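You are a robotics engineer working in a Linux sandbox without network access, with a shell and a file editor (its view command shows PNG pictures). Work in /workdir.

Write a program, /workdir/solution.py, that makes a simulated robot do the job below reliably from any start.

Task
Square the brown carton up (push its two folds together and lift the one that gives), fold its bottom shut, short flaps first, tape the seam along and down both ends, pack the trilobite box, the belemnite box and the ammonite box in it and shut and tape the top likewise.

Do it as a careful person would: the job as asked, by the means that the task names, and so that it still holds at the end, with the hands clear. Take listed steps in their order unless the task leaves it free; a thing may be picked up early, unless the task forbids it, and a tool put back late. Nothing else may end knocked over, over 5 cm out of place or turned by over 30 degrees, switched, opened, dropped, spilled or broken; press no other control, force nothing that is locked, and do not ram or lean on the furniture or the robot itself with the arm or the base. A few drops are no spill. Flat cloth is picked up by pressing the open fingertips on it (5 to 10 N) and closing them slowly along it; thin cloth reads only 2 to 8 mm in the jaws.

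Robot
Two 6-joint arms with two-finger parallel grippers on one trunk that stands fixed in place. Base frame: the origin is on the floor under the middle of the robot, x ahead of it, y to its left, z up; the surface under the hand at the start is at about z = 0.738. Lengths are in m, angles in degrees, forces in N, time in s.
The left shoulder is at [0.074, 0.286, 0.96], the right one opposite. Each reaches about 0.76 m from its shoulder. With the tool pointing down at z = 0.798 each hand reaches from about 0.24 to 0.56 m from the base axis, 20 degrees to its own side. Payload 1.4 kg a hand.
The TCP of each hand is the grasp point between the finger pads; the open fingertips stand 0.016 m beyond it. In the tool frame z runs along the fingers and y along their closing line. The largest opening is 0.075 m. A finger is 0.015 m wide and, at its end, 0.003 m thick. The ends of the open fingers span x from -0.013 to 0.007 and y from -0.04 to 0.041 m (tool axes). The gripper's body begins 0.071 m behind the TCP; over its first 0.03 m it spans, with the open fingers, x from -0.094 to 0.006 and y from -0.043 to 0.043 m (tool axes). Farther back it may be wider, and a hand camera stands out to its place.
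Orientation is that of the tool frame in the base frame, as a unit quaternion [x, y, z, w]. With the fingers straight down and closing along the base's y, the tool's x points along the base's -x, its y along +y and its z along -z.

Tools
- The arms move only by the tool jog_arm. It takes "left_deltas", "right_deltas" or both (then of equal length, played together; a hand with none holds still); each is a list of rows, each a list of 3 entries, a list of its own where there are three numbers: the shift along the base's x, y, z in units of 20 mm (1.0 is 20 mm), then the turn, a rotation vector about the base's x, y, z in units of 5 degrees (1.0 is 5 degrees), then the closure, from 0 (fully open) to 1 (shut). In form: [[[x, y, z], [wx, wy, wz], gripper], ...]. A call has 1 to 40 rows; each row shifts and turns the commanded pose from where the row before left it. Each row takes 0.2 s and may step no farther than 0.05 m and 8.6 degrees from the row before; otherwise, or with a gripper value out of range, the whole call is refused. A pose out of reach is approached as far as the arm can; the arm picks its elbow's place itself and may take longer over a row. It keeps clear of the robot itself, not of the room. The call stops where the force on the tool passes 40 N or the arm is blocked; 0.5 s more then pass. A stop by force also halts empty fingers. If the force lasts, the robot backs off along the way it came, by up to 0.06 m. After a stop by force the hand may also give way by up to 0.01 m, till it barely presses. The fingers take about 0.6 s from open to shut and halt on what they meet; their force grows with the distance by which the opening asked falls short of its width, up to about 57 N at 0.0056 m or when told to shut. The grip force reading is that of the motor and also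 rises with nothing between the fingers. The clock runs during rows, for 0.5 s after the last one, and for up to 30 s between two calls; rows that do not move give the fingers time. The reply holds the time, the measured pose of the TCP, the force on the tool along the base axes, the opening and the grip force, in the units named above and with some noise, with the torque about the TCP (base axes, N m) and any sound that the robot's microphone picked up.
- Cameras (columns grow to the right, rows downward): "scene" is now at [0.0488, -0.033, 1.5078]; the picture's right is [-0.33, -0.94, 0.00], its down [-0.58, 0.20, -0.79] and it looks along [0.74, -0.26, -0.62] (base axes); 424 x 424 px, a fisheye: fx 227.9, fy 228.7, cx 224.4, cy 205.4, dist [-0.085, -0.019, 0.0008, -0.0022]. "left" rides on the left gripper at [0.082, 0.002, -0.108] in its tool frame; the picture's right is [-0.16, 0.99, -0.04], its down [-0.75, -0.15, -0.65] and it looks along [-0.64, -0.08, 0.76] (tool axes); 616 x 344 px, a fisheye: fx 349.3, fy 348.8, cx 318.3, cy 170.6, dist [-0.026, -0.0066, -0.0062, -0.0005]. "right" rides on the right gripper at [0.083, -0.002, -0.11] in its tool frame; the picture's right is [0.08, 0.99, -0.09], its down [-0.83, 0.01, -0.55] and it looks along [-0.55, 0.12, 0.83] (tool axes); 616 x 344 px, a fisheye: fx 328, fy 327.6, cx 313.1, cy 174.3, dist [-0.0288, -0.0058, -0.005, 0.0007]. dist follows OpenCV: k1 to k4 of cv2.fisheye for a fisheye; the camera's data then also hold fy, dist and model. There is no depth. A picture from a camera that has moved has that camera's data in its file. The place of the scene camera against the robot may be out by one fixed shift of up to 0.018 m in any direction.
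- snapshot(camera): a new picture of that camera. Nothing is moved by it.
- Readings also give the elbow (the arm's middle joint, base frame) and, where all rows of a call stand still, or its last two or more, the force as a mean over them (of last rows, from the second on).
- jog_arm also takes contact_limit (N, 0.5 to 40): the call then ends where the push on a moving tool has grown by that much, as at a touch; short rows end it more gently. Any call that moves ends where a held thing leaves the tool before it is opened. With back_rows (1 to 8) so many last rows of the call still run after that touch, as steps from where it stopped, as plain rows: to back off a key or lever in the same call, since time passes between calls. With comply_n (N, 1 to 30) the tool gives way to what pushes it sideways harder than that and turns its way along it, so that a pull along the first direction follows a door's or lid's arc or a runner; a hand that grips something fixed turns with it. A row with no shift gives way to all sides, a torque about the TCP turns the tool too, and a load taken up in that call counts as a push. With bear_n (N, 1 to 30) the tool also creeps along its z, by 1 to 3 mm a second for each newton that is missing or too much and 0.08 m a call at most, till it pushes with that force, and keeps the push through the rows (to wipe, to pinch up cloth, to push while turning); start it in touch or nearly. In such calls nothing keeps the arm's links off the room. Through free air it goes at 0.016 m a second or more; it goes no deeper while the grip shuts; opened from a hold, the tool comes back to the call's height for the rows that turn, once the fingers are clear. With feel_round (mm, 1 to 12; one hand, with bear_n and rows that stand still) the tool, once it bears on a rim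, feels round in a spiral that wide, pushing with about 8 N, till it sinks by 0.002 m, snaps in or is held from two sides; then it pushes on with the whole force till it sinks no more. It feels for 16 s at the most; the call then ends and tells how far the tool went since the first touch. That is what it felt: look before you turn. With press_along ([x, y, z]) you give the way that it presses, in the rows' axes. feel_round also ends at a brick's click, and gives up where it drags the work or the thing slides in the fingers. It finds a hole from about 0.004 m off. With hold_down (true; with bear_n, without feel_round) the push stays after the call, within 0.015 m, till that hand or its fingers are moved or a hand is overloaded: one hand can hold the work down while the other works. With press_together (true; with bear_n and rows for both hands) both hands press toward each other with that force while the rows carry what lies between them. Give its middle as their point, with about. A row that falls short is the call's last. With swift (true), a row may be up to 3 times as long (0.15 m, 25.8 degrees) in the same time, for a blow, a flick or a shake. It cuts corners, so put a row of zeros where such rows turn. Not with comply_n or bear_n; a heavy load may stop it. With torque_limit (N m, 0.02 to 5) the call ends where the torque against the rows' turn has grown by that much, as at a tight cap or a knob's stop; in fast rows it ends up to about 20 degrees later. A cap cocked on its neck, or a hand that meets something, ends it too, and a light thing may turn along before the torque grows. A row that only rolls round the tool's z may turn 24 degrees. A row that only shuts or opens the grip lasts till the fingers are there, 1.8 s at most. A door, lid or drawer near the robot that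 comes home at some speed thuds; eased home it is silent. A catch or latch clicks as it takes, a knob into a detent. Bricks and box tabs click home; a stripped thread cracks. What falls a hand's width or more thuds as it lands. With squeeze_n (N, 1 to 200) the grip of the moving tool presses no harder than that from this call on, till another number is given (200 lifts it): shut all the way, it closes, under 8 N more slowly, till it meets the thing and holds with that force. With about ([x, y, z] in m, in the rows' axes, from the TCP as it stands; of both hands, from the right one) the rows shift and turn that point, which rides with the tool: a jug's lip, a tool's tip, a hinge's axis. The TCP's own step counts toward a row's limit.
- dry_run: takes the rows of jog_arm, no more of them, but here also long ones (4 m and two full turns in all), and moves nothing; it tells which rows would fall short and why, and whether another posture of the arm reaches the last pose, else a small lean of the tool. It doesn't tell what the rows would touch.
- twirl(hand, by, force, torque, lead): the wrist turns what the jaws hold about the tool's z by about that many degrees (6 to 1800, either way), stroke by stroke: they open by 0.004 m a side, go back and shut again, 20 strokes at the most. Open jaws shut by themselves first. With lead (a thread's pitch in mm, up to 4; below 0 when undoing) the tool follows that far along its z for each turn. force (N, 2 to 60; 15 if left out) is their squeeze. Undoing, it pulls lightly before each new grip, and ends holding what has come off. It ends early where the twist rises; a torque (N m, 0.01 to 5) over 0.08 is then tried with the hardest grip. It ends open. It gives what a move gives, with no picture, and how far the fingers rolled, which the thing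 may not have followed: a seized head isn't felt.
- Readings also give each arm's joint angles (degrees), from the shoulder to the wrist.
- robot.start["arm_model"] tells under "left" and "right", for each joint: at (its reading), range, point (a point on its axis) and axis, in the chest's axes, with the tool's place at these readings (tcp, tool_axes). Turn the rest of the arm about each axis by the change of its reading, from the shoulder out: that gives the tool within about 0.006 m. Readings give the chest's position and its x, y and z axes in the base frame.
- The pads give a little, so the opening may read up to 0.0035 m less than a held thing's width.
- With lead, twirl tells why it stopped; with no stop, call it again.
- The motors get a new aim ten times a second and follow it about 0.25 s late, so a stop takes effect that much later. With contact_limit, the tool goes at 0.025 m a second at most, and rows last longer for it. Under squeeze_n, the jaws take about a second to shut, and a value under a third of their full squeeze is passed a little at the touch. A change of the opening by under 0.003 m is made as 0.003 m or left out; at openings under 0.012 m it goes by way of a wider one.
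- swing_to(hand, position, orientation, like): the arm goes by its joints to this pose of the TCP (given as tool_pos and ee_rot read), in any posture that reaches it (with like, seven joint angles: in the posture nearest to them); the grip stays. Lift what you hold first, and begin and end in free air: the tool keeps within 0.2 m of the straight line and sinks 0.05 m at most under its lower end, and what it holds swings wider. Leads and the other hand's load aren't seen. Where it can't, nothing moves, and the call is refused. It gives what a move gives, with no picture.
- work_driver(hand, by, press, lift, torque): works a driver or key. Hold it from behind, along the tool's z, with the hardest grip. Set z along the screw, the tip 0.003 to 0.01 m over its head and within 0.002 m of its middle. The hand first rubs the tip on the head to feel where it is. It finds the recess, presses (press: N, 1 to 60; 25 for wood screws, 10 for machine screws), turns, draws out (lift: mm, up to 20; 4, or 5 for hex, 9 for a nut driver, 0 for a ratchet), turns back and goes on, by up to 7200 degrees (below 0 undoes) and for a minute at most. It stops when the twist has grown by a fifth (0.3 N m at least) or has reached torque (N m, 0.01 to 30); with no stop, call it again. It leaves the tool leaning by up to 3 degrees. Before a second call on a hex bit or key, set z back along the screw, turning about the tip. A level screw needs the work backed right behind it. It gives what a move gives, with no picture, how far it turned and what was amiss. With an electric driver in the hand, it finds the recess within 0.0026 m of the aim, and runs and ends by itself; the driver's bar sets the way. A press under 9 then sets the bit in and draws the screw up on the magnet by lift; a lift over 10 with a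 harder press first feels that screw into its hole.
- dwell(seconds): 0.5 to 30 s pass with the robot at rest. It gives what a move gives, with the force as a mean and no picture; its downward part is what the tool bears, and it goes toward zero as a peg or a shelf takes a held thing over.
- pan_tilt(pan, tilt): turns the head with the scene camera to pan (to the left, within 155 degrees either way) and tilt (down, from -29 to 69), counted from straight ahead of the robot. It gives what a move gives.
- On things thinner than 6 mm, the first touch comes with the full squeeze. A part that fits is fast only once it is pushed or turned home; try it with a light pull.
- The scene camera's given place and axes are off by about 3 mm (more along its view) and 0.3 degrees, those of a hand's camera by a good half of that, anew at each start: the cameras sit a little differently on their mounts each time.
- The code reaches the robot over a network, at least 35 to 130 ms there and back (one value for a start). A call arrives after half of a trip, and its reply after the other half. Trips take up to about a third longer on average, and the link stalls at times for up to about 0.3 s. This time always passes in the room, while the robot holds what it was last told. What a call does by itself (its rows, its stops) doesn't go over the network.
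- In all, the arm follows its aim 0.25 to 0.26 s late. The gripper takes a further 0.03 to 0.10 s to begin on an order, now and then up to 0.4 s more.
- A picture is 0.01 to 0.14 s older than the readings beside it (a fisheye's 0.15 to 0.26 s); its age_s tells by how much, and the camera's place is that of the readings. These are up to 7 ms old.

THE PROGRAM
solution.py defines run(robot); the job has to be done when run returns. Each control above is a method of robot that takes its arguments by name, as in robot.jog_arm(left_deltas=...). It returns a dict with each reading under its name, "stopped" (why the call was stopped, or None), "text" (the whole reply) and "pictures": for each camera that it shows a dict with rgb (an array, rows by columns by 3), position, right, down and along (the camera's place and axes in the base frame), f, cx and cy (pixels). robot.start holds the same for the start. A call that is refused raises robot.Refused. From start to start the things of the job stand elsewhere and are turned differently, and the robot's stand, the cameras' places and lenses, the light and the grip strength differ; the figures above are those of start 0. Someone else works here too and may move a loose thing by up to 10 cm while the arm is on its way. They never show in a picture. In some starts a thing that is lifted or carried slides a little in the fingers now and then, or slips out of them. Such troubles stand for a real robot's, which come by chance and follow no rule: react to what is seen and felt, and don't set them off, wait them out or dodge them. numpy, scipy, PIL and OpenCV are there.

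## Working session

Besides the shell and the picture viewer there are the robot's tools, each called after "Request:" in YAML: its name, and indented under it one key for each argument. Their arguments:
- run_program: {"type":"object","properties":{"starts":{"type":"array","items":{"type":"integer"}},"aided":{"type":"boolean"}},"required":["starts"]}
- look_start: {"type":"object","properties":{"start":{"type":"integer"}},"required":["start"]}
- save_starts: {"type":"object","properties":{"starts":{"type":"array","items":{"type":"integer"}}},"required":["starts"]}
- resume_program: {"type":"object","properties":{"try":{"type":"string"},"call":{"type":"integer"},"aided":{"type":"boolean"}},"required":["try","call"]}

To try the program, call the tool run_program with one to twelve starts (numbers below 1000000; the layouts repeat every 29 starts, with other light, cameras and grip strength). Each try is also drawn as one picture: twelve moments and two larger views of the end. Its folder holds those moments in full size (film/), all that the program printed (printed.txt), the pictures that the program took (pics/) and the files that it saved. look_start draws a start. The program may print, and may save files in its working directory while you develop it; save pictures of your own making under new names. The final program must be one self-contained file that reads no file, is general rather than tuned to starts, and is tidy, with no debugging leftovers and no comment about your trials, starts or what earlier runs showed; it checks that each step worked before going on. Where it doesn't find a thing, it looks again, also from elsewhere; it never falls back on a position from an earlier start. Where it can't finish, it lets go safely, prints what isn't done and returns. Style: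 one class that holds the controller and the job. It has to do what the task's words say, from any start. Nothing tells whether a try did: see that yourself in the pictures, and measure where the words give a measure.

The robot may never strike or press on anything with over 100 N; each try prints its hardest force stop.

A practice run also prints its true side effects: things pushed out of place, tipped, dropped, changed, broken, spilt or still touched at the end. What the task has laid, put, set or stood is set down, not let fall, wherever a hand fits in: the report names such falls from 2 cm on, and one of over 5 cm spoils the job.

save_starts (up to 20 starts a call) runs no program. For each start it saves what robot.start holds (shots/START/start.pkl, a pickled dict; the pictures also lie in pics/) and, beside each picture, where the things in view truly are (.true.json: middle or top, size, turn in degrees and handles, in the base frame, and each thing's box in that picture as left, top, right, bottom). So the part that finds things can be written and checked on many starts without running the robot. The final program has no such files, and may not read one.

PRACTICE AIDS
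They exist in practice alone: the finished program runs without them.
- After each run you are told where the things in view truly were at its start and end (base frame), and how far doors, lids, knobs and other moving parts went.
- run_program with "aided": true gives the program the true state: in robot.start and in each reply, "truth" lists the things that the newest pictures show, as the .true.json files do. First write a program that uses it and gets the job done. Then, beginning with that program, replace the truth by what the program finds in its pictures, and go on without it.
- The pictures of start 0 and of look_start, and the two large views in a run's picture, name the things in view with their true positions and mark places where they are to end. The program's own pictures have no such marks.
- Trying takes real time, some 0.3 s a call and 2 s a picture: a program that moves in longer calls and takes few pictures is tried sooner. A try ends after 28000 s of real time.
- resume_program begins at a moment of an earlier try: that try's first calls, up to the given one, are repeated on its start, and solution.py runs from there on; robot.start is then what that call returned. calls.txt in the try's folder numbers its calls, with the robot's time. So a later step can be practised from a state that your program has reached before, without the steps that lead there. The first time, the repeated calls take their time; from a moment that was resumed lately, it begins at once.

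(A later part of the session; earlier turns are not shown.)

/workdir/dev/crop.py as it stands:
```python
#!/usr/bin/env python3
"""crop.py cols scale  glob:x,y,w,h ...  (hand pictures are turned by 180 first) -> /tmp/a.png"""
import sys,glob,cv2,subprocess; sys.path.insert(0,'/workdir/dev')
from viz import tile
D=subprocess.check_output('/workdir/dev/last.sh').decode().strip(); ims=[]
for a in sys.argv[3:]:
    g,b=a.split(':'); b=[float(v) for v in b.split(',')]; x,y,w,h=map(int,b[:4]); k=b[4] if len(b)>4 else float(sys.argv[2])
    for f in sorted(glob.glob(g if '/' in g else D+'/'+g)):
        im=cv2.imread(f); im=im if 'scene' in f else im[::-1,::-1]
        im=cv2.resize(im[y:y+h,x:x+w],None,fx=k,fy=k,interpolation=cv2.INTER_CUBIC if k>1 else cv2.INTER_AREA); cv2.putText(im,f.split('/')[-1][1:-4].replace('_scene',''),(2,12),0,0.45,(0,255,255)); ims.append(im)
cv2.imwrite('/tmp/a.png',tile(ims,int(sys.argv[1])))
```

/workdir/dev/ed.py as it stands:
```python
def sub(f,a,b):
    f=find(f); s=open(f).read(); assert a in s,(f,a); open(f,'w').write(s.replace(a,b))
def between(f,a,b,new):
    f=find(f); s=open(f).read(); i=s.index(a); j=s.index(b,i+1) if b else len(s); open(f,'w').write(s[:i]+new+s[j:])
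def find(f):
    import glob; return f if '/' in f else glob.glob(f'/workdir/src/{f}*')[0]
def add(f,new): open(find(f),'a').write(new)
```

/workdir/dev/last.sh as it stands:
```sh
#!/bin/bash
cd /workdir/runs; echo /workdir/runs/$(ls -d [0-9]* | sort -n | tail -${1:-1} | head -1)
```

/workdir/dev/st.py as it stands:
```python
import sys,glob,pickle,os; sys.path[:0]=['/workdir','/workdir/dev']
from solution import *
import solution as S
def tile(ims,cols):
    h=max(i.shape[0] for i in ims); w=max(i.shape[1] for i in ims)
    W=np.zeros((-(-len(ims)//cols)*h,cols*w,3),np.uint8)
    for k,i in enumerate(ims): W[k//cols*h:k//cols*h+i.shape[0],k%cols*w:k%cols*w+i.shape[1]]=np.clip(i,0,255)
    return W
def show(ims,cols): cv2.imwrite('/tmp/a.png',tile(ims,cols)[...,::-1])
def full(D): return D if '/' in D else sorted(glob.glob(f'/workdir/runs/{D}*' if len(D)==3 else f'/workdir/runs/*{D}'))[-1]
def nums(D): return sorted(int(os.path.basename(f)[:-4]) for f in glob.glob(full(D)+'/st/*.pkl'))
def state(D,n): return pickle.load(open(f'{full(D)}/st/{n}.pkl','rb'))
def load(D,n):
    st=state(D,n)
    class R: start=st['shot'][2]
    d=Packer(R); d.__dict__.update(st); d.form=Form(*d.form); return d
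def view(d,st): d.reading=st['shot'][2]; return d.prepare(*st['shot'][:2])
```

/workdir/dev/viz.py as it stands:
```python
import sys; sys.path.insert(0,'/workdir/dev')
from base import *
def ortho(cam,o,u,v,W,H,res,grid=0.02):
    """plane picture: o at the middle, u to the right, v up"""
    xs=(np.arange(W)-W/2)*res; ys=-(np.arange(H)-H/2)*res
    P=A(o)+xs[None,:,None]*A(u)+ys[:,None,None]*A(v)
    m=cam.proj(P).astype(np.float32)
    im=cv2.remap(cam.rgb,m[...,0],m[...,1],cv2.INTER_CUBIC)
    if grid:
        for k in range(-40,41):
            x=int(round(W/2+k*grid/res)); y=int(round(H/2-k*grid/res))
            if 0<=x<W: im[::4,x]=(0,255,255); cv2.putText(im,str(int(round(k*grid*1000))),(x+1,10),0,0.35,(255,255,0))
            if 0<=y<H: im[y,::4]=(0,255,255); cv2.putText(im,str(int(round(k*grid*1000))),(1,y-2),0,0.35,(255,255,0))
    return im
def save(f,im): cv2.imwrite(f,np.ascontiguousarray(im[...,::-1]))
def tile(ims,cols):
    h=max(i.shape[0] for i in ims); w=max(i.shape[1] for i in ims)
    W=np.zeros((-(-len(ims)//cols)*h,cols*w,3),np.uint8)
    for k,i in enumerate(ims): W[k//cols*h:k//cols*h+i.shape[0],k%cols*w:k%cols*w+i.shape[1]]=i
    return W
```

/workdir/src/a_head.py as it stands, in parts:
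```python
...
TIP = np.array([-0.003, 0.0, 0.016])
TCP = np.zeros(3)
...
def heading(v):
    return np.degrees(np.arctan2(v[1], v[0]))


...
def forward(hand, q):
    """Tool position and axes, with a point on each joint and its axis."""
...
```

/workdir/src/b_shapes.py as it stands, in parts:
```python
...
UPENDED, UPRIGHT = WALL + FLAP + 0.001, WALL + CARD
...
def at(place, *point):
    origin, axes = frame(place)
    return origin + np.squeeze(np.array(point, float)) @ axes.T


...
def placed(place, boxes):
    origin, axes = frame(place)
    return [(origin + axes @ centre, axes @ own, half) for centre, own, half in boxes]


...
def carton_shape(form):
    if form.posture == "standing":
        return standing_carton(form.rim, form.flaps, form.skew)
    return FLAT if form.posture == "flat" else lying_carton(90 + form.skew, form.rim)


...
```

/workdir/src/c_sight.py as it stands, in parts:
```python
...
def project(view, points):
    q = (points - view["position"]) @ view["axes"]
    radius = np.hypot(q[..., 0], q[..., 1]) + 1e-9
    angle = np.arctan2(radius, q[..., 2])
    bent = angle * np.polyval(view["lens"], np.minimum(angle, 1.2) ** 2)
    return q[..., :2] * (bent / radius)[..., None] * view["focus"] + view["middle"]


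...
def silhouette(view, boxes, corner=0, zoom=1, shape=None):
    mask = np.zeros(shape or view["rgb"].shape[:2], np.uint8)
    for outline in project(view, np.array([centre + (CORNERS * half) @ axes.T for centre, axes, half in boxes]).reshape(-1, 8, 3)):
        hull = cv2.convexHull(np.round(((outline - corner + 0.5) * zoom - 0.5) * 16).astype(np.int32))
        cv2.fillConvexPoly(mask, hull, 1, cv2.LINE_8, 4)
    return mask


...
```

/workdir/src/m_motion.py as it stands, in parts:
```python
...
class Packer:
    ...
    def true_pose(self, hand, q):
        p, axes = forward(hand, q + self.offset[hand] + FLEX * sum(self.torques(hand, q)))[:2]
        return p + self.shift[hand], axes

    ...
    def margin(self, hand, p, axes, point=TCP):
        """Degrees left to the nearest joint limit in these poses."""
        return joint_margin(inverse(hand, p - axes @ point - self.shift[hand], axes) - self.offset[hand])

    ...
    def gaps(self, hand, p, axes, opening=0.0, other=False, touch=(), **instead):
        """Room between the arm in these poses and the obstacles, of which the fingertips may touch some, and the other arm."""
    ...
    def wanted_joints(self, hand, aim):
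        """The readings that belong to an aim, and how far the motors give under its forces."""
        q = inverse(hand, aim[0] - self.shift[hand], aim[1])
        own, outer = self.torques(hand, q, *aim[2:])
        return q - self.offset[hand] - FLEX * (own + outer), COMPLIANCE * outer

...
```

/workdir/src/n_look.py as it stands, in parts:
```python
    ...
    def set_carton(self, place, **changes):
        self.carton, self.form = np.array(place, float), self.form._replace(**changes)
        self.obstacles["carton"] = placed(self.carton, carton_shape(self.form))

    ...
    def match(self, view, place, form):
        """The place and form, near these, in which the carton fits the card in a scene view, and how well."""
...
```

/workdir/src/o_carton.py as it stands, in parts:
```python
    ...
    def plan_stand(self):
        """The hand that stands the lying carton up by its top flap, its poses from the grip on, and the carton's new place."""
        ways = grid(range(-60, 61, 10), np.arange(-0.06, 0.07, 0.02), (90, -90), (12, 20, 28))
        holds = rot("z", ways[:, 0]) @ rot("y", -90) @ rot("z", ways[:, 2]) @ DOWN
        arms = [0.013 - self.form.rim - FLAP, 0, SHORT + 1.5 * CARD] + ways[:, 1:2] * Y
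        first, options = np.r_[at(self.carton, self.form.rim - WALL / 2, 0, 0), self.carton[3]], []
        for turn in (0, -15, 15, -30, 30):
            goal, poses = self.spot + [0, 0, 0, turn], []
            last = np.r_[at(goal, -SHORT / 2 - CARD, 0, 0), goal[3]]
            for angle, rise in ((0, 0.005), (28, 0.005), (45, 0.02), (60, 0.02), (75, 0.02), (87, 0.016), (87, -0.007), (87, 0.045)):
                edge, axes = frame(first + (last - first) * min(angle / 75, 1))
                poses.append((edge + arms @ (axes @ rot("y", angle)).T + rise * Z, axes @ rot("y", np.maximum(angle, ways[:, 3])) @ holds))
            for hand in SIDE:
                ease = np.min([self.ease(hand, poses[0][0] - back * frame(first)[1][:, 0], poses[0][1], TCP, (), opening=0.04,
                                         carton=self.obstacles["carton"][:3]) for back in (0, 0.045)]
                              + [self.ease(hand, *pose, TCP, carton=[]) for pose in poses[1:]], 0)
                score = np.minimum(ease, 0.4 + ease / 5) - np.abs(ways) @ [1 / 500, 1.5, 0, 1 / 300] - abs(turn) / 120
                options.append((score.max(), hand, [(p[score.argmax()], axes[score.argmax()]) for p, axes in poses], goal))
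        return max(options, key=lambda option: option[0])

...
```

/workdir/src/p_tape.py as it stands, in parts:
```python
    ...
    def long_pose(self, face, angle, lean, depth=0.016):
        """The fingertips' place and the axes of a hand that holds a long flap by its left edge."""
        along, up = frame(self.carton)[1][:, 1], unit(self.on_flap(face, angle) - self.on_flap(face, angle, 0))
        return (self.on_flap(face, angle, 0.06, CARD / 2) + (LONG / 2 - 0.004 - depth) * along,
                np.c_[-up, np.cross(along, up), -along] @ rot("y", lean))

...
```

```bash
cd /workdir && R=runs/078_start2032; dev/py dev/crop.py 4 1.6 $R/v225*:120,70,190,190 $R/v232*:120,70,190,190 $R/v242*:120,70,190,190 $R/v252*:120,70,190,190;  W=200 dev/lr 2050 213 250 'settle|rest'
```

```text
214 t451 travel<flank l [404,-77,882] e[-3,1,-1] | r [453,-336,880] e[-5,-2,-4] 
 seen [469,-196] 11 moved 13 q0.79 err[12,-1]-3
216 t454 hug<lay_down l [425,-100,853] e[0,-1,8] F[5,-15,-3] | r [458,-302,844] e[-5,1,-1] F[-2,10,0] C=[465,-196,850,-169,90]
217 t457 hug<lay_down l [407,-104,897] e[16,3,5] F[-1,-10,1] | r [426,-307,897] e[-3,3,4] F[-2,10,-1] C=[438,-202,882,-174,45]
 # 218 scene C=[436,-202,882,-174,44]
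219 t462 hug<lay_down l [489,-59,827] e[0,2,-6] | r [532,-316,828] e[-5,-2,-4] C=[528,-184,807,-176,0]
 seen [491,-182] 4 moved 28 q0.83 err[-37,1]0
 note [0.041,0.053,0.033,0.014,0.029,0.066,0.025,0.025,0.01]
 seen [534,-181] 4 moved 29 q0.84 err[6,2]0
== 7 standing it upright call 222
! plan_stand (0.43 left (([432,-188,886] z[0.55,-0.83,-0.1]x[0.81,0.56,-0.18]) ([441,-198,940] z[0.53,-0.81,-0.23]x[0.7,0.58,-0.41]) ([455,-199,965] z[0.47,-0.81,-0.35]x[0.54,0.58,-0.61]) ([468,-198,9
224 t476 travel<stand_up l [397,-205,900] e[3,1,16] w41 C=[513,-196,810,-172,6] ftf=6 btf=6
 seen [528,-197] 5 moved 17 q0.77 err[15,0]-3
226 t478 stand_up l [426,-208,906] e[0,-3,21] w41 C=[542,-210,807,-168,0] btf=5
227 t481 jaws<stand_up l [425,-207,892] e[-1,-3,7] C=[543,-210,807,-169,0]
228 t482 stand_up l [443,-199,942] e[2,-1,2] 
229 t483 jaws<stand_up l [442,-197,937] e[0,1,-3] w30 
230 t484 stand_up l [412,-217,927] e[-6,-2,-10] w30 
 seen [504,-212] 13 moved 55 q0.83 err[-39,-3]2
! is_open False 
 seen [547,-206] 13 moved 31 q0.85 err[4,4]2
! plan_stand (0.418 left (([447,-229,886] z[0.67,-0.73,-0.1]x[0.71,0.68,-0.18]) ([450,-215,940] z[0.61,-0.76,-0.23]x[0.64,0.65,-0.41]) ([460,-206,965] z[0.52,-0.78,-0.35]x[0.5,0.61,-0.61]) ([470,-200,
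234 t500 travel<stand_up l [413,-252,898] e[1,0,14] w41 C=[534,-216,810,-166,5] ftf=5 btf=5
 seen [548,-215] 11 moved 10 q0.81 err[15,0]-3
236 t501 stand_up l [448,-242,904] e[0,-5,18] w41 C=[566,-216,807,-162,0]
237 t504 jaws<stand_up l [449,-241,891] e[1,-4,6] C=[567,-216,807,-162,0]
238 t506 stand_up l [450,-216,941] e[1,-1,1] C=[567,-214,807,-163,0]
239 t507 jaws<stand_up l [449,-215,935] e[-1,0,-5] w30 
240 t508 stand_up l [421,-239,928] e[-7,-3,-9] w30 
 seen [531,-221] 17 moved 84 q0.87 err[-36,-6]-0
! is_open False 
 seen [571,-210] 18 moved 25 q0.88 err[4,4]1
! plan_stand (0.44 left (([473,-242,886] z[0.73,-0.67,-0.1]x[0.65,0.74,-0.18]) ([465,-219,940] z[0.65,-0.72,-0.23]x[0.61,0.68,-0.41]) ([469,-207,965] z[0.54,-0.76,-0.35]x[0.48,0.63,-0.61]) ([475,-199,
244 t523 travel<stand_up l [436,-269,873] e[-5,0,-11] w41 
 seen [579,-213] 15 moved 10 q0.86 err[12,2]-2
246 t525 stand_up l [483,-241,891] e[2,2,5] w41 
247 t529 jaws<stand_up l [484,-245,894] e[2,-2,8] w3 C=[566,-216,808,-163,2] btf=-8
248 t530 stand_up l [465,-217,931] e[1,1,-8] w3 C=[510,-202,820,-165,26]
249 t536 stand_up l [512,-184,885] e[-1,5,-3] w3 C=[444,-191,788,-170,86]
250 t538 jaws<stand_up l [512,-187,888] e[0,2,0] w30 C=[448,-192,781,-170,90]
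```

View /tmp/a.png

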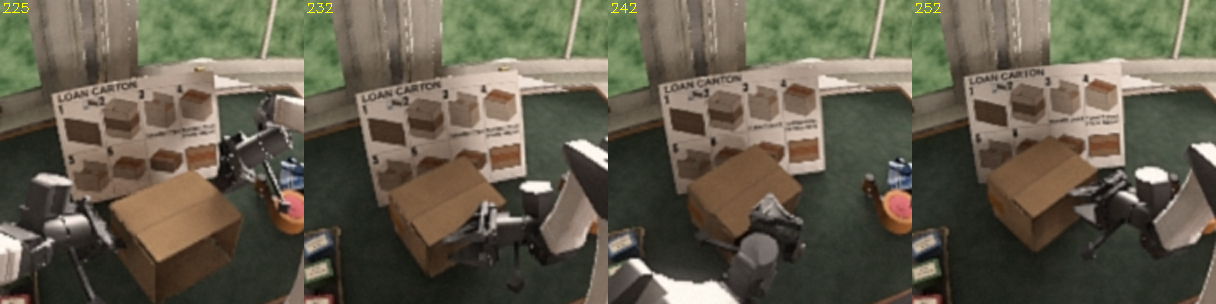

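```bash
cd /workdir && cat > /tmp/e.py <<'E'
from ed import *
sub('o_','''poses[0][1], TCP, (), opening=0.04,
                                         carton=self.obstacles["carton"][:3]) for back in (0, 0.045)]''','''poses[0][1], TCP, opening=0.04)
                               for back in (0, 0.045)]''')
E
dev/py /tmp/e.py; dev/re; grep -h "plan_stand" runs/078*/log.txt | cut -c1-90 | awk 'NR%1==0' | head -20; cat > /tmp/t.py <<'E'
from st import *
d=load('2032',229)
d.obstacles={k:v for k,v in d.obstacles.items() if k in('stand','table')}
for sp in([.42,-.17],[.45,-.2],[.45,-.28],[.49,-.2]):
  d.spot[:2]=sp
  for yaw in(-20,-5,10,25):
    out=[]
    for dx in(.03,.06,.09):
        d.set_carton(np.r_[at(d.spot,dx,0,0),yaw],posture='lying',rim=UPRIGHT); s,h,P,g=d.plan_stand(); a=P[0][1]
        out.append('%5.2f%s%4.0f%s'%(s,h[0],heading(a[:,2])-yaw,'+-'[int(np.cross(a[:,2],a[:,0])[2]<0)]))
    print(sp,'%3d'%yaw,*out)
E
dev/py /tmp/t.py
```

```text
! plan_stand (0.357 left (([354,-117,894] z[0.19,-0.95,-0.23]x[0.87,0.27,-0.41]) ([365,-16
! plan_stand (0.309 right (([398,-143,894] z[0.42,0.88,-0.22]x[-0.84,0.47,0.26]) ([411,-13
! plan_stand (0.44 left (([471,-191,894] z[0.71,-0.7,-0.1]x[0.68,0.71,-0.18]) ([460,-189,9
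! plan_stand (0.464 right (([496,-207,894] z[0.87,0.35,-0.34]x[-0.37,0.93,0]) ([474,-193,9
! plan_stand (0.355 left (([372,-135,885] z[0.27,-0.93,-0.23]x[0.85,0.34,-0.41]) ([383,-17
! plan_stand (0.374 left (([418,-196,885] z[0.57,-0.82,-0.1]x[0.8,0.58,-0.18]) ([432,-202,
! plan_stand (0.26 right (([396,-156,885] z[0.63,0.73,-0.26]x[-0.7,0.68,0.22]) ([415,-153,
! plan_stand (0.327 left (([408,-105,881] z[0.18,-0.95,-0.23]x[0.87,0.27,-0.41]) ([401,-15
! plan_stand (0.357 left (([389,-118,886] z[0.3,-0.93,-0.23]x[0.84,0.37,-0.41]) ([394,-163
! plan_stand (0.43 left (([432,-188,886] z[0.55,-0.83,-0.1]x[0.81,0.56,-0.18]) ([441,-198,
! plan_stand (0.418 left (([447,-229,886] z[0.67,-0.73,-0.1]x[0.71,0.68,-0.18]) ([450,-215
! plan_stand (0.44 left (([473,-242,886] z[0.73,-0.67,-0.1]x[0.65,0.74,-0.18]) ([465,-219,
[0.42, -0.17] -20  0.35r  33-  0.46r   0-  0.50r  20-
[0.42, -0.17]  -5  0.42r   0-  0.49r   0-  0.49r   0-
[0.42, -0.17]  10  0.25r -11-  0.31r   0-  0.38r   0-
[0.42, -0.17]  25  0.25r  11+  0.30r  11+  0.37r  -0+
[0.45, -0.2] -20  0.44r  10-  0.44r  10-  0.44r  10-
[0.45, -0.2]  -5  0.35r  11-  0.39r  11-  0.41r  11-
[0.45, -0.2]  10  0.17r -11-  0.20r -11-  0.28l -61+
[0.45, -0.2]  25  0.36r  11+  0.38r  -0+  0.41r  -0+
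[0.45, -0.28] -20  0.47r   0-  0.50r   0-  0.50r   0-
[0.45, -0.28]  -5  0.33r -11-  0.36r   0-  0.41r   0-
[0.45, -0.28]  10  0.17r  11+  0.20r  11+  0.33r  11+
[0.45, -0.28]  25  0.44r  -0+  0.45r  -0+  0.48r  -0+
[0.49, -0.2] -20  0.26r  32-  0.28r  32-  0.28r  32-
[0.49, -0.2]  -5  0.22l -61+  0.22l -61+  0.26r  33-
[0.49, -0.2]  10  0.15l -61+  0.22l -61+  0.25r  33-
[0.49, -0.2]  25  0.25r  10+  0.28r  10+  0.29r  31-
```

```bash
cd /workdir && W=170 dev/lr 2050 388 422 | sed -E 's/ (tri|bel|amm)=\S*//g'
```

```text
388 t748 travel<rest l [323,344,991] e[-3,-3,1] w66 
389 t752 travel<hold_shorts r [421,-132,912] e[-3,-3,1] 
 seen [448,-192] 10 moved 1 q0.74 err[2,3]-1
391 t755 hold_shorts r [423,-150,809] e[-6,-4,-6] F[1,1,-5] ltf=89 rtf=106
! plan_long (0.22 35) 
392 t759 travel<crease_long l [490,-55,887] e[-8,1,-3] w41 ltf=91 rtf=108
 seen [449,-193] 9 moved 1 q0.70 err[2,2]-2
394 t761 crease_long l [503,-104,892] e[-3,-1,2] w41 
395 t763 jaws<crease_long l [503,-104,890] e[-4,-1,0] w3 
396 t766 bend_long<crease_long l [458,-110,872] e[-8,-1,-4] F[3,-4,-10] w3 btf=41
397 t768 fold_flaps r [435,-176,913] e[2,-1,2] C=[448,-195,781,-169,90] ltf=85 btf=42 rtf=86
398 t773 travel r [490,-249,918] e[0,-2,5] 
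399 t775 bend_long l [436,-134,889] e[-13,-22,39] F[5,-1,-7] w4 C=[450,-220,806,-174,72] ltf=87 btf=53 rtf=87
400 t777 fold_flaps r [513,-249,869] e[23,-2,24] F[-3,1,-9] C=[448,-224,804,-175,70]
401 t778 bend_long l [435,-140,894] e[-13,-28,45] w4 C=[448,-224,804,-175,71]
402 t780 jaws l [452,-126,907] e[3,-14,58] w12 C=[438,-231,793,178,79] ltf=82 btf=25 rtf=84
403 t781 fold_flaps l [439,-64,841] e[-2,2,-6] w13 C=[408,-225,781,171,90] lw=89
404 t782 fold_flaps r [484,-264,819] e[-5,-17,-15] F[-1,2,-6] C=[407,-225,781,171,90]
! plan_long (1 15) 
405 t785 travel<crease_long l [359,-79,889] e[1,1,-1] w41 
 seen [410,-224] -10 moved 56 q0.78 err[3,1]-1
! plan_long (0.49 5) 
407 t787 travel<crease_long l [361,-85,888] e[0,2,-2] w41 btf=26
 seen [410,-224] -10 moved 0 q0.78 err[3,1]-1
409 t789 crease_long l [350,-133,888] e[-3,-1,-2] w41 
410 t791 jaws<crease_long l [350,-134,887] e[-3,-1,-3] w3 
411 t794 bend_long<crease_long l [388,-136,870] e[-5,4,-6] F[1,-2,-8] w3 C=[408,-224,781,169,90] lw=90 ftf=40 ltf=86 btf=27 rtf=86
412 t797 bend_long l [407,-140,838] e[-6,4,-4] F[1,-1,-5] w2 C=[408,-225,781,169,90] ftf=80 ltf=89 rtf=89
413 t800 bend_long l [385,-138,874] e[-5,1,-5] F[1,0,0] w2 C=[408,-224,781,170,90] ftf=40 ltf=86 rtf=86
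414 t801 jaws l [385,-138,870] e[-5,1,-8] F[0,1,1] w20 ftf=37 ltf=85 rtf=85
415 t802 fold_flaps l [396,-93,872] e[-2,1,-6] w20 ftf=36
416 t806 travel<hold_flaps l [395,-167,914] e[-5,0,-6] w45 
 seen [408,-223] -10 moved 2 q0.77 err[1,1]-0
418 t808 hold_flaps l [412,-165,853] e[0,3,1] F[2,-2,-4] w46 ftf=70 ltf=88 rtf=88
419 t810 hold_flaps l [407,-163,827] e[-10,6,-7] F[1,-2,-20] w45 C=[407,-224,781,170,90] ftf=90 ltf=90 rtf=90
420 t812 fold_flaps r [492,-254,834] e[2,-8,0] 
421 t813 fold_flaps r [488,-271,895] e[2,-4,2] 
== 12 taping the top call 422
```

```bash
cd /workdir && Q=s/x/x/ W=190 dev/lr 2050 396 403 | sed -E 's/ (tri|bel|amm)=\S*//g'; for r in 2032 2037 2050; do grep -h "plan_long" runs/078_start$r/log.txt | tr '\n' ' '; echo; done;  grep -hE "^[0-9]+ t[0-9]+ bend_long<fold" runs/078_start2037/log.txt | sed -n '1p;5p' | cut -c1-150; ls runs/078_start2050/film; grep -n "^39[89]" runs/078_start2050/calls.txt | cut -c1-200
```

```text
396 t766 bend_long<crease_long l [458,-110,872] e[-8,-1,-4] F[3,-4,-10] w3 q[47,32,116,-36,80,-51] btf=41
397 t768 fold_flaps r [435,-176,913] e[2,-1,2] q[0,31,87,67,58,79] C=[448,-195,781,-169,90] ltf=85 btf=42 rtf=86
398 t773 travel r [490,-249,918] e[0,-2,5] q[-3,32,78,58,58,-32] 
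399 t775 bend_long l [436,-134,889] e[-13,-22,39] F[5,-1,-7] w4 q[55,46,124,-82,92,-72] C=[450,-220,806,-174,72] ltf=87 btf=53 rtf=87
400 t777 fold_flaps r [513,-249,869] e[23,-2,24] F[-3,1,-9] q[-4,34,88,40,56,-33] C=[448,-224,804,-175,70]
401 t778 bend_long l [435,-140,894] e[-13,-28,45] w4 q[55,46,123,-81,92,-74] C=[448,-224,804,-175,71]
402 t780 jaws l [452,-126,907] e[3,-14,58] w12 q[54,46,123,-84,95,-75] C=[438,-231,793,178,79] ltf=82 btf=25 rtf=84
403 t781 fold_flaps l [439,-64,841] e[-2,2,-6] w13 q[51,46,134,-83,94,-78] C=[408,-225,781,171,90] lw=89
! plan_long (0.761 25)  ! plan_long (0.909 15)  ! plan_long (0.233 30)  ! plan_long (0.908 20)  
! plan_long (0.81 25)  ! plan_long (1 10)  ! plan_long (0.226 30)  ! plan_long (1 15)  
! plan_long (0.73 20)  ! plan_long (1 10)  ! plan_long (0.22 35)  ! plan_long (1 15)  ! plan_long (0.49 5)  
104 t220 bend_long<fold_flaps l [446,-111,917] e[-2,0,2] F[2,-2,-5] w3 q[46,36,128,-71,74,-76]  C=[438,-187,852,4,90] bbf=74 lbf=88 rbf=89 btf=2 ftf=0
341 t666 bend_long<fold_flaps l [449,-115,849] e[-1,-2,1] F[-1,1,-4] w3 q[52,50,123,-79,91,-74]  C=[452,-192,782,-168,90] btf=74 ltf=88 rtf=89 tri=[44
00_0s.png
01_130s.png
02_299s.png
03_368s.png
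04_490s.png
05_603s.png
06_718s.png
07_747s.png
08_813s.png
09_896s.png
10_1010s.png
11_1101s.png
398:398 772.6 s jog_arm
399:399 774.8 s jog_arm
```

```bash
cd /workdir && cat > /tmp/t.py <<'E'
from st import *
for D,n in(('2050',393),('2037',335)):
    n=min(nums(D),key=lambda k:abs(k-n)); d=load(D,n); print(D,n,d.table.round(3),d.carton.round(3),d.offset['left'].round(1))
    for lean in(15,20,25,30,35):
        o=[]
        for a,dp in((0,.016),(38,-.03),(38,.016),(76,.016),(76,-.03)):
            p,A=d.long_pose('far',a,lean,dp); g=d.gaps('left',p-A@TIP,A,0,d.aim['right'],carton=[]); ga=g.pop('arm'); k=min(g,key=g.get)
            o.append('m%.0f a%.0f %s%.0f'%(d.margin('left',p,A,TIP),ga*1e3,k[:3],g[k]*1e3))
        print(lean,' | '.join(o))
d=load('2050',393); q=np.array([55,46,124,-82,92,-72.]); p,A=d.true_pose('left',q); print({k:round(v*1e3) for k,v in d.gaps('left',p,A).items()}); print(forward('left',q)[2].round(3))
E
dev/py /tmp/t.py; dev/py dev/crop.py 1 1 runs/078_start2050/v393*:0,0,424,424
```

```text
2050 393 0.735 [ 0.448 -0.192  0.735  9.625] [ 0.2 -0.4 -0.2  2.7  1.8  0.8]
15 m32 a70 boa74 | m23 a86 boa65 | m27 a41 boa69 | m-4 a28 boa62 | m-11 a68 sta58
20 m35 a63 boa87 | m30 a77 boa76 | m34 a33 boa78 | m-3 a28 sta61 | m-10 a67 sta50
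25 m37 a56 boa100 | m37 a68 boa87 | m41 a24 sta86 | m-1 a27 sta54 | m-8 a66 sta43
30 m40 a50 boa114 | m44 a59 sta92 | m47 a15 sta81 | m2 a27 sta48 | m-6 a66 sta37
35 m44 a44 sta121 | m46 a50 sta88 | m54 a6 sta76 | m4 a26 sta43 | m-4 a65 sta33
2037 335 0.735 [ 0.453 -0.193  0.735 11.125] [ 0.2 -0.1 -0.1  1.9  0.9 -0.2]
15 m35 a69 boa71 | m24 a86 boa65 | m28 a41 boa65 | m-3 a28 boa58 | m-10 a67 sta57
20 m37 a63 boa84 | m31 a77 boa76 | m35 a33 boa76 | m-1 a28 sta61 | m-9 a67 sta48
25 m40 a56 boa98 | m38 a68 boa87 | m41 a24 sta85 | m1 a27 sta53 | m-7 a66 sta41
30 m42 a50 boa113 | m44 a59 sta91 | m48 a14 sta79 | m3 a27 sta48 | m-5 a66 sta36
35 m46 a44 sta120 | m47 a49 sta86 | m55 a5 sta74 | m6 a26 sta43 | m-2 a65 sta32
{'stand': 52, 'carton': -16, 'table': 110, 'board': 101, 'leaflet': 245, 'gun': 438}
[[ 0.06   0.3    0.96 ]
 [ 0.071  0.284  0.96 ]
 [ 0.18   0.128  1.143]
 [ 0.239  0.045  0.913]
 [ 0.281 -0.016  0.915]
 [ 0.281 -0.016  0.915]]
```

View /tmp/a.png

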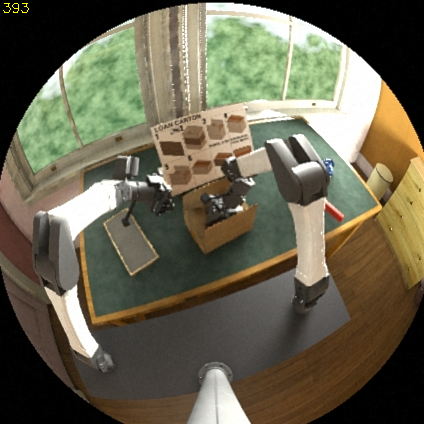

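```bash
cd /workdir && cat > /tmp/t.py <<'E'
from st import *
for D,n,lean in(('2050',393,35),('2037',335,30)):
    d=load(D,n)
    for a,f in((42,8),(54,4),(66,4),(73,4),(73,0)):
        p,A=d.long_pose('far',a,lean); q,g=d.wanted_joints('left',(p-A@TIP,A,-f*Z,TIP)); print(a,f,q.round(0),(q-g).round(0),forward('left',q-g)[2][3].round(3))
E
dev/py /tmp/t.py; grep -n -i "reach\|short\|clear" runs/078_start2050/log.txt | grep -v "_short" | cut -c1-200 | head; python3 -c "
import pickle;s=pickle.load(open('shots/1001/start.pkl','rb'));print([(j['range']) for j in s['arm_model']['left']['joints']] if 'joints' in s['arm_model']['left'] else s['arm_model']['left'])"
```

```text
42 8 [ 46.  33. 116. -36.  80. -52.] [ 46.  36. 118. -26.  80. -51.] [0.291 0.057 0.979]
54 4 [ 50.  37. 122. -52.  87. -60.] [ 50.  38. 123. -46.  87. -60.] [0.267 0.055 0.956]
66 4 [ 53.  44. 124. -68.  93. -70.] [ 53.  45. 125. -62.  93. -69.] [0.246 0.057 0.914]
73 4 [ 54.  49. 124. -77.  95. -75.] [ 54.  51. 125. -72.  95. -75.] [0.238 0.058 0.887]
73 0 [ 54.  49. 124. -78.  95. -76.] [ 54.  49. 124. -78.  95. -76.] [0.242 0.052 0.897]
42 8 [ 45.  34. 117. -41.  77. -50.] [ 45.  38. 119. -31.  77. -49.] [0.296 0.065 0.968]
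54 4 [ 48.  38. 122. -56.  84. -59.] [ 48.  40. 123. -50.  84. -58.] [0.273 0.062 0.947]
66 4 [ 51.  45. 124. -70.  89. -69.] [ 51.  47. 125. -65.  89. -68.] [0.255 0.062 0.907]
73 4 [ 52.  50. 124. -79.  91. -75.] [ 52.  52. 125. -73.  91. -74.] [0.247 0.063 0.882]
73 0 [ 52.  50. 124. -79.  91. -75.] [ 52.  50. 124. -79.  91. -75.] [0.251 0.057 0.892]
{'at': [-21.47, 26.16, 0.0, 79.2, 74.16, 90.36, -20.81], 'range': [[-148.0, 173.0], [-88.0, 118.0], [0.0, 0.0], [2.0, 175.0], [-88.0, 88.0], [2.0, 178.0], [-118.0, 118.0]], 'point': [[0.06, 0.3, -0.0409], [0.0786, 0.3073, 0.0], [0.0786, 0.3073, 0.0], [0.1869, 0.3499, 0.237], [0.4216, 0.4422, 0.23], [0.4589, 0.4569, 0.1563], [0.4223, 0.4428, 0.1207]], 'axis': [[0.0, 0.0, -1.0], [-0.3661, 0.9306, 0.0], [0.0, 0.0, 0.0], [-0.3661, 0.9306, 0.0], [-0.3661, 0.9306, 0.0], [0.9306, 0.3661, 0.0085], [-0.0056, -0.0089, 0.9999]], 'slides': [False, False, False, False, False, False, False], 'tcp': [0.3791, 0.4434, -0.0106], 'tool_axes': [[-0.9999, -0.0115, -0.0057], [-0.0116, 0.9999, 0.0089], [0.0056, 0.0089, -0.9999]]}
```

```bash
cd /workdir && for r in 2032 2037 2050; do grep -hE "^[0-9]+ t[0-9]+ fold_flaps r.*F\[" runs/078_start$r/log.txt | sed -E 's/ q\[[^]]*\]//; s/ (tri|bel|amm|C|[lr][tb]f)=\S*//g' | cut -c1-100; done; cat dev/t_cal.py | head -40; W=170 dev/lr 2050 155 175;  W=170 dev/lr 2037 152 160
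```

```text
120 t244 fold_flaps r [460,-249,923] e[-7,-2,1] F[1,1,-6] w0  bbf=75
124 t249 fold_flaps r [459,-250,908] e[-9,-3,-1] F[2,0,-11] w0  bbf=90
408 t775 fold_flaps r [469,-262,855] e[-9,-5,1] F[1,1,-6] w0  btf=75
412 t780 fold_flaps r [466,-263,839] e[-12,-6,-3] F[2,1,-11] w0  btf=90
105 t222 fold_flaps r [471,-253,913] e[-5,-4,1] F[0,1,-6] w0  bbf=76 ftf=1
109 t227 fold_flaps r [470,-253,900] e[-6,-4,0] F[1,1,-12] w0  bbf=90 btf=3 ftf=0
342 t668 fold_flaps r [486,-249,847] e[-10,-3,3] F[0,1,-6] w0  btf=76
346 t673 fold_flaps r [483,-249,831] e[-13,-3,-2] F[0,1,-10] w0  btf=90
113 t244 fold_flaps r [486,-257,915] e[-6,-3,2] F[0,1,-6] w0  ftf=1 bbf=75 btf=2
117 t249 fold_flaps r [485,-257,900] e[-7,-3,-1] F[1,1,-11] w0  ftf=0 bbf=90
400 t777 fold_flaps r [513,-249,869] e[23,-2,24] F[-3,1,-9] w0 
404 t782 fold_flaps r [484,-264,819] e[-5,-17,-15] F[-1,2,-6] w0 
from st import *
ims=[]
def pic(v,*layers):
    im=(v['rgb']*(.55+.45*v['card'][...,None])).astype(np.uint8).copy()
    for vv,pl,col in layers:
        for p in project(vv,at(pl,flat_outline()[0])): cv2.circle(im,(int(p[0]),int(p[1])),2,col,-1)
    ims.append(cv2.resize(im,None,fx=.55,fy=.55,interpolation=cv2.INTER_AREA))
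R0=S.resect; OK=[]
def rs(v,place,shown):
    f=R0(v,place,shown); OK.append(int(f is not None))
    if not f or os.environ.get('ALL'): pic(v,(v,shown,(255,0,0)),*([(dict(v,position=f[0],axes=f[1]),place,(0,255,0))] if f else []))
    return f
S.resect=rs
def replay(D):
    S_=[st for st in (state(D,n) for n in nums(D) if n<100) if 'shot' in st and 'survey' in st['shot'][3]]; it=iter(S_)
    class R: start=S_[0]['shot'][2]
    class P(Packer):
        travel=rest=call=lambda *a,**k:0
        def look(s,c='scene'): return view(s,next(it))
    d=P(R); del OK[:]
    try: d.survey()
    except StopIteration: print('AGAIN',end=' ')
    d.truth=S_[-1]['truth']; d.scene=view(d,S_[0]); return d
if __name__=='__main__':
  for D in sys.argv[1:]:
    d=replay(D); T=d.truth; c=T['brown carton']; tp=np.r_[c['centre'][:2],c['centre'][2]-.002,c['yaw']+90]; tp[:3]=at(tp,0,-.07,0); e=d.carton-tp; e[3]=wrap(e[3]); a=d.carton; d.track(d.scene)
    l=T['carton leaflet']; L=d.obstacles['leaflet'][0]
    print(D,''.join(map(str,OK)),'err',mm(e),'track',mm((d.carton-a)[:2]),'gun',mm(d.gun[:2]-T['red tape gun']['centre'][:2]),'%.0f'%wrap(d.gun[3]-T['red tape gun']['yaw']),'box',*[mm(b[:2]-T[k+' box']['centre'][:2]) for k,b in d.boxes.items()],'board',mm(d.obstacles['board'][0][0][:2]-T['loan board']['centre'][:2]),'leaf',mm(L[0][:2]-l['centre'][:2]),'%.0f'%wrap(heading(L[1][:,0])-l['yaw']-90))
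  if ims: show(ims,4)
155 t326 let_go<put_down r [366,-647,743] e[-4,-1,0] w22 gun=[409,-612,762,21,0]
156 t327 jaws<let_go r [363,-643,741] e[-7,2,-2] w66 
157 t328 put_down<put_gun r [371,-652,836] e[1,-6,2] w66 
! lay_strip True 
159 t338 travel<is_taped r [479,-375,977] e[0,1,-1] w75 
 note [0.379,0.378,0.795,0.814,0.816,0.775]
161 t340 tape_end<tape l [458,-142,909] e[1,0,8] w45 
162 t341 tape_end<tape l [461,-145,976] e[4,-3,5] w45 
163 t346 travel<flank l [450,-67,884] e[-1,0,1] | r [472,-329,882] e[-2,-2,-1] 
 seen [471,-190] -175 moved 10 q0.83 err[9,1]-3
165 t349 hug l [461,-84,847] e[0,3,1] F[1,-6,-1] | r [477,-296,842] e[-3,-3,-3] F[0,5,0] C=[463,-186,850,4,90]
166 t353 hug l [369,-106,883] e[0,-3,4] | r [551,-295,879] e[0,-4,0] C=[497,-161,850,45,90]
 seen [506,-162] -136 moved 58 q0.74 err[10,-1]-1
168 t358 travel<flank l [578,-91,887] e[-1,1,3] | r [427,-232,876] e[-7,0,-8] 
 seen [505,-160] -136 moved 2 q0.82 err[9,1]-1
170 t360 hug l [557,-109,846] e[-1,-1,1] F[-3,-2,0] | r [449,-211,844] e[-3,0,-2] F[5,4,-1] C=[502,-156,850,44,90]
171 t365 hug l [377,-145,883] e[0,-3,5] | r [551,-239,871] e[-2,-1,-8] C=[464,-180,850,156,90]
 seen [476,-182] -25 moved 15 q0.65 err[13,-2]-1
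173 t368 travel<flank l [533,-58,883] e[1,5,0] | r [417,-299,883] e[-3,0,0] 
 seen [471,-179] -24 moved 6 q0.83 err[7,1]-0
175 t371 hug l [512,-86,851] e[-1,-2,6] F[-1,-4,-1] | r [426,-274,847] e[-2,-1,1] F[2,5,-1] C=[466,-177,850,156,90]
152 t318 travel<is_taped r [453,-365,976] e[-1,3,0] w75 
 note [0.836,0.804,0.816,0.835,0.847,0.818]
154 t320 tape_end<tape l [444,-134,910] e[6,-2,10] w45 
155 t321 tape_end<tape l [445,-134,974] e[7,-2,3] w45 
156 t327 travel<flank l [430,-57,880] e[-1,1,-2] | r [448,-318,880] e[-2,0,-3] 
 seen [443,-186] -177 moved 4 q0.94 err[3,-2]-1
158 t330 hug l [436,-79,845] e[-1,3,0] F[1,-7,-1] | r [447,-291,841] e[-2,-1,-3] F[0,4,0] C=[440,-180,852,4,90]
159 t333 hug l [339,-112,879] e[1,1,2] | r [548,-270,869] e[0,-1,-9] C=[465,-148,852,57,90]
 seen [473,-153] -123 moved 49 q0.91 err[8,-5]-0
```

```bash
cd /workdir && cat > dev/t_trk.py <<'E'
"""t_trk.py START:N ... : picture, card mask and fitted outline"""
from st import *
ims=[]
for a in sys.argv[1:]:
    D,n=a.split(':'); n=min(nums(D),key=lambda k:abs(k-int(n))); d=load(D,n); v=view(d,state(D,n)); p,f,q=d.match(v,d.carton,d.form)
    c=project(v,p[:3]+.08*Z).astype(int); w=(slice(c[1]-60,c[1]+60),slice(c[0]-60,c[0]+60)); print(a,n,'q%.2f brown %.2f light %.2f'%(q,d.brown,d.light))
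    m=cv2.resize(silhouette(v,placed(p,carton_shape(f)))[w],None,fx=2,fy=2); C=cv2.findContours(m,cv2.RETR_LIST,cv2.CHAIN_APPROX_NONE)[0]
    ims.append(cv2.resize(255*(v['rgb'][w]/255)**.7,None,fx=2,fy=2))
    ims.append(cv2.drawContours(cv2.resize(np.dstack([v['card']*255,v['card']*255*(1-.5*d.backdrop),(1-v['clear'])*200.]).astype(np.uint8)[w],None,fx=2,fy=2),C,-1,(0,255,255)))
show(ims,4)
E
dev/py dev/t_trk.py 2050:164 2050:393
```

```text
2050:164 164 q0.83 brown 0.63 light 0.62
2050:393 393 q0.70 brown 0.63 light 0.62
```

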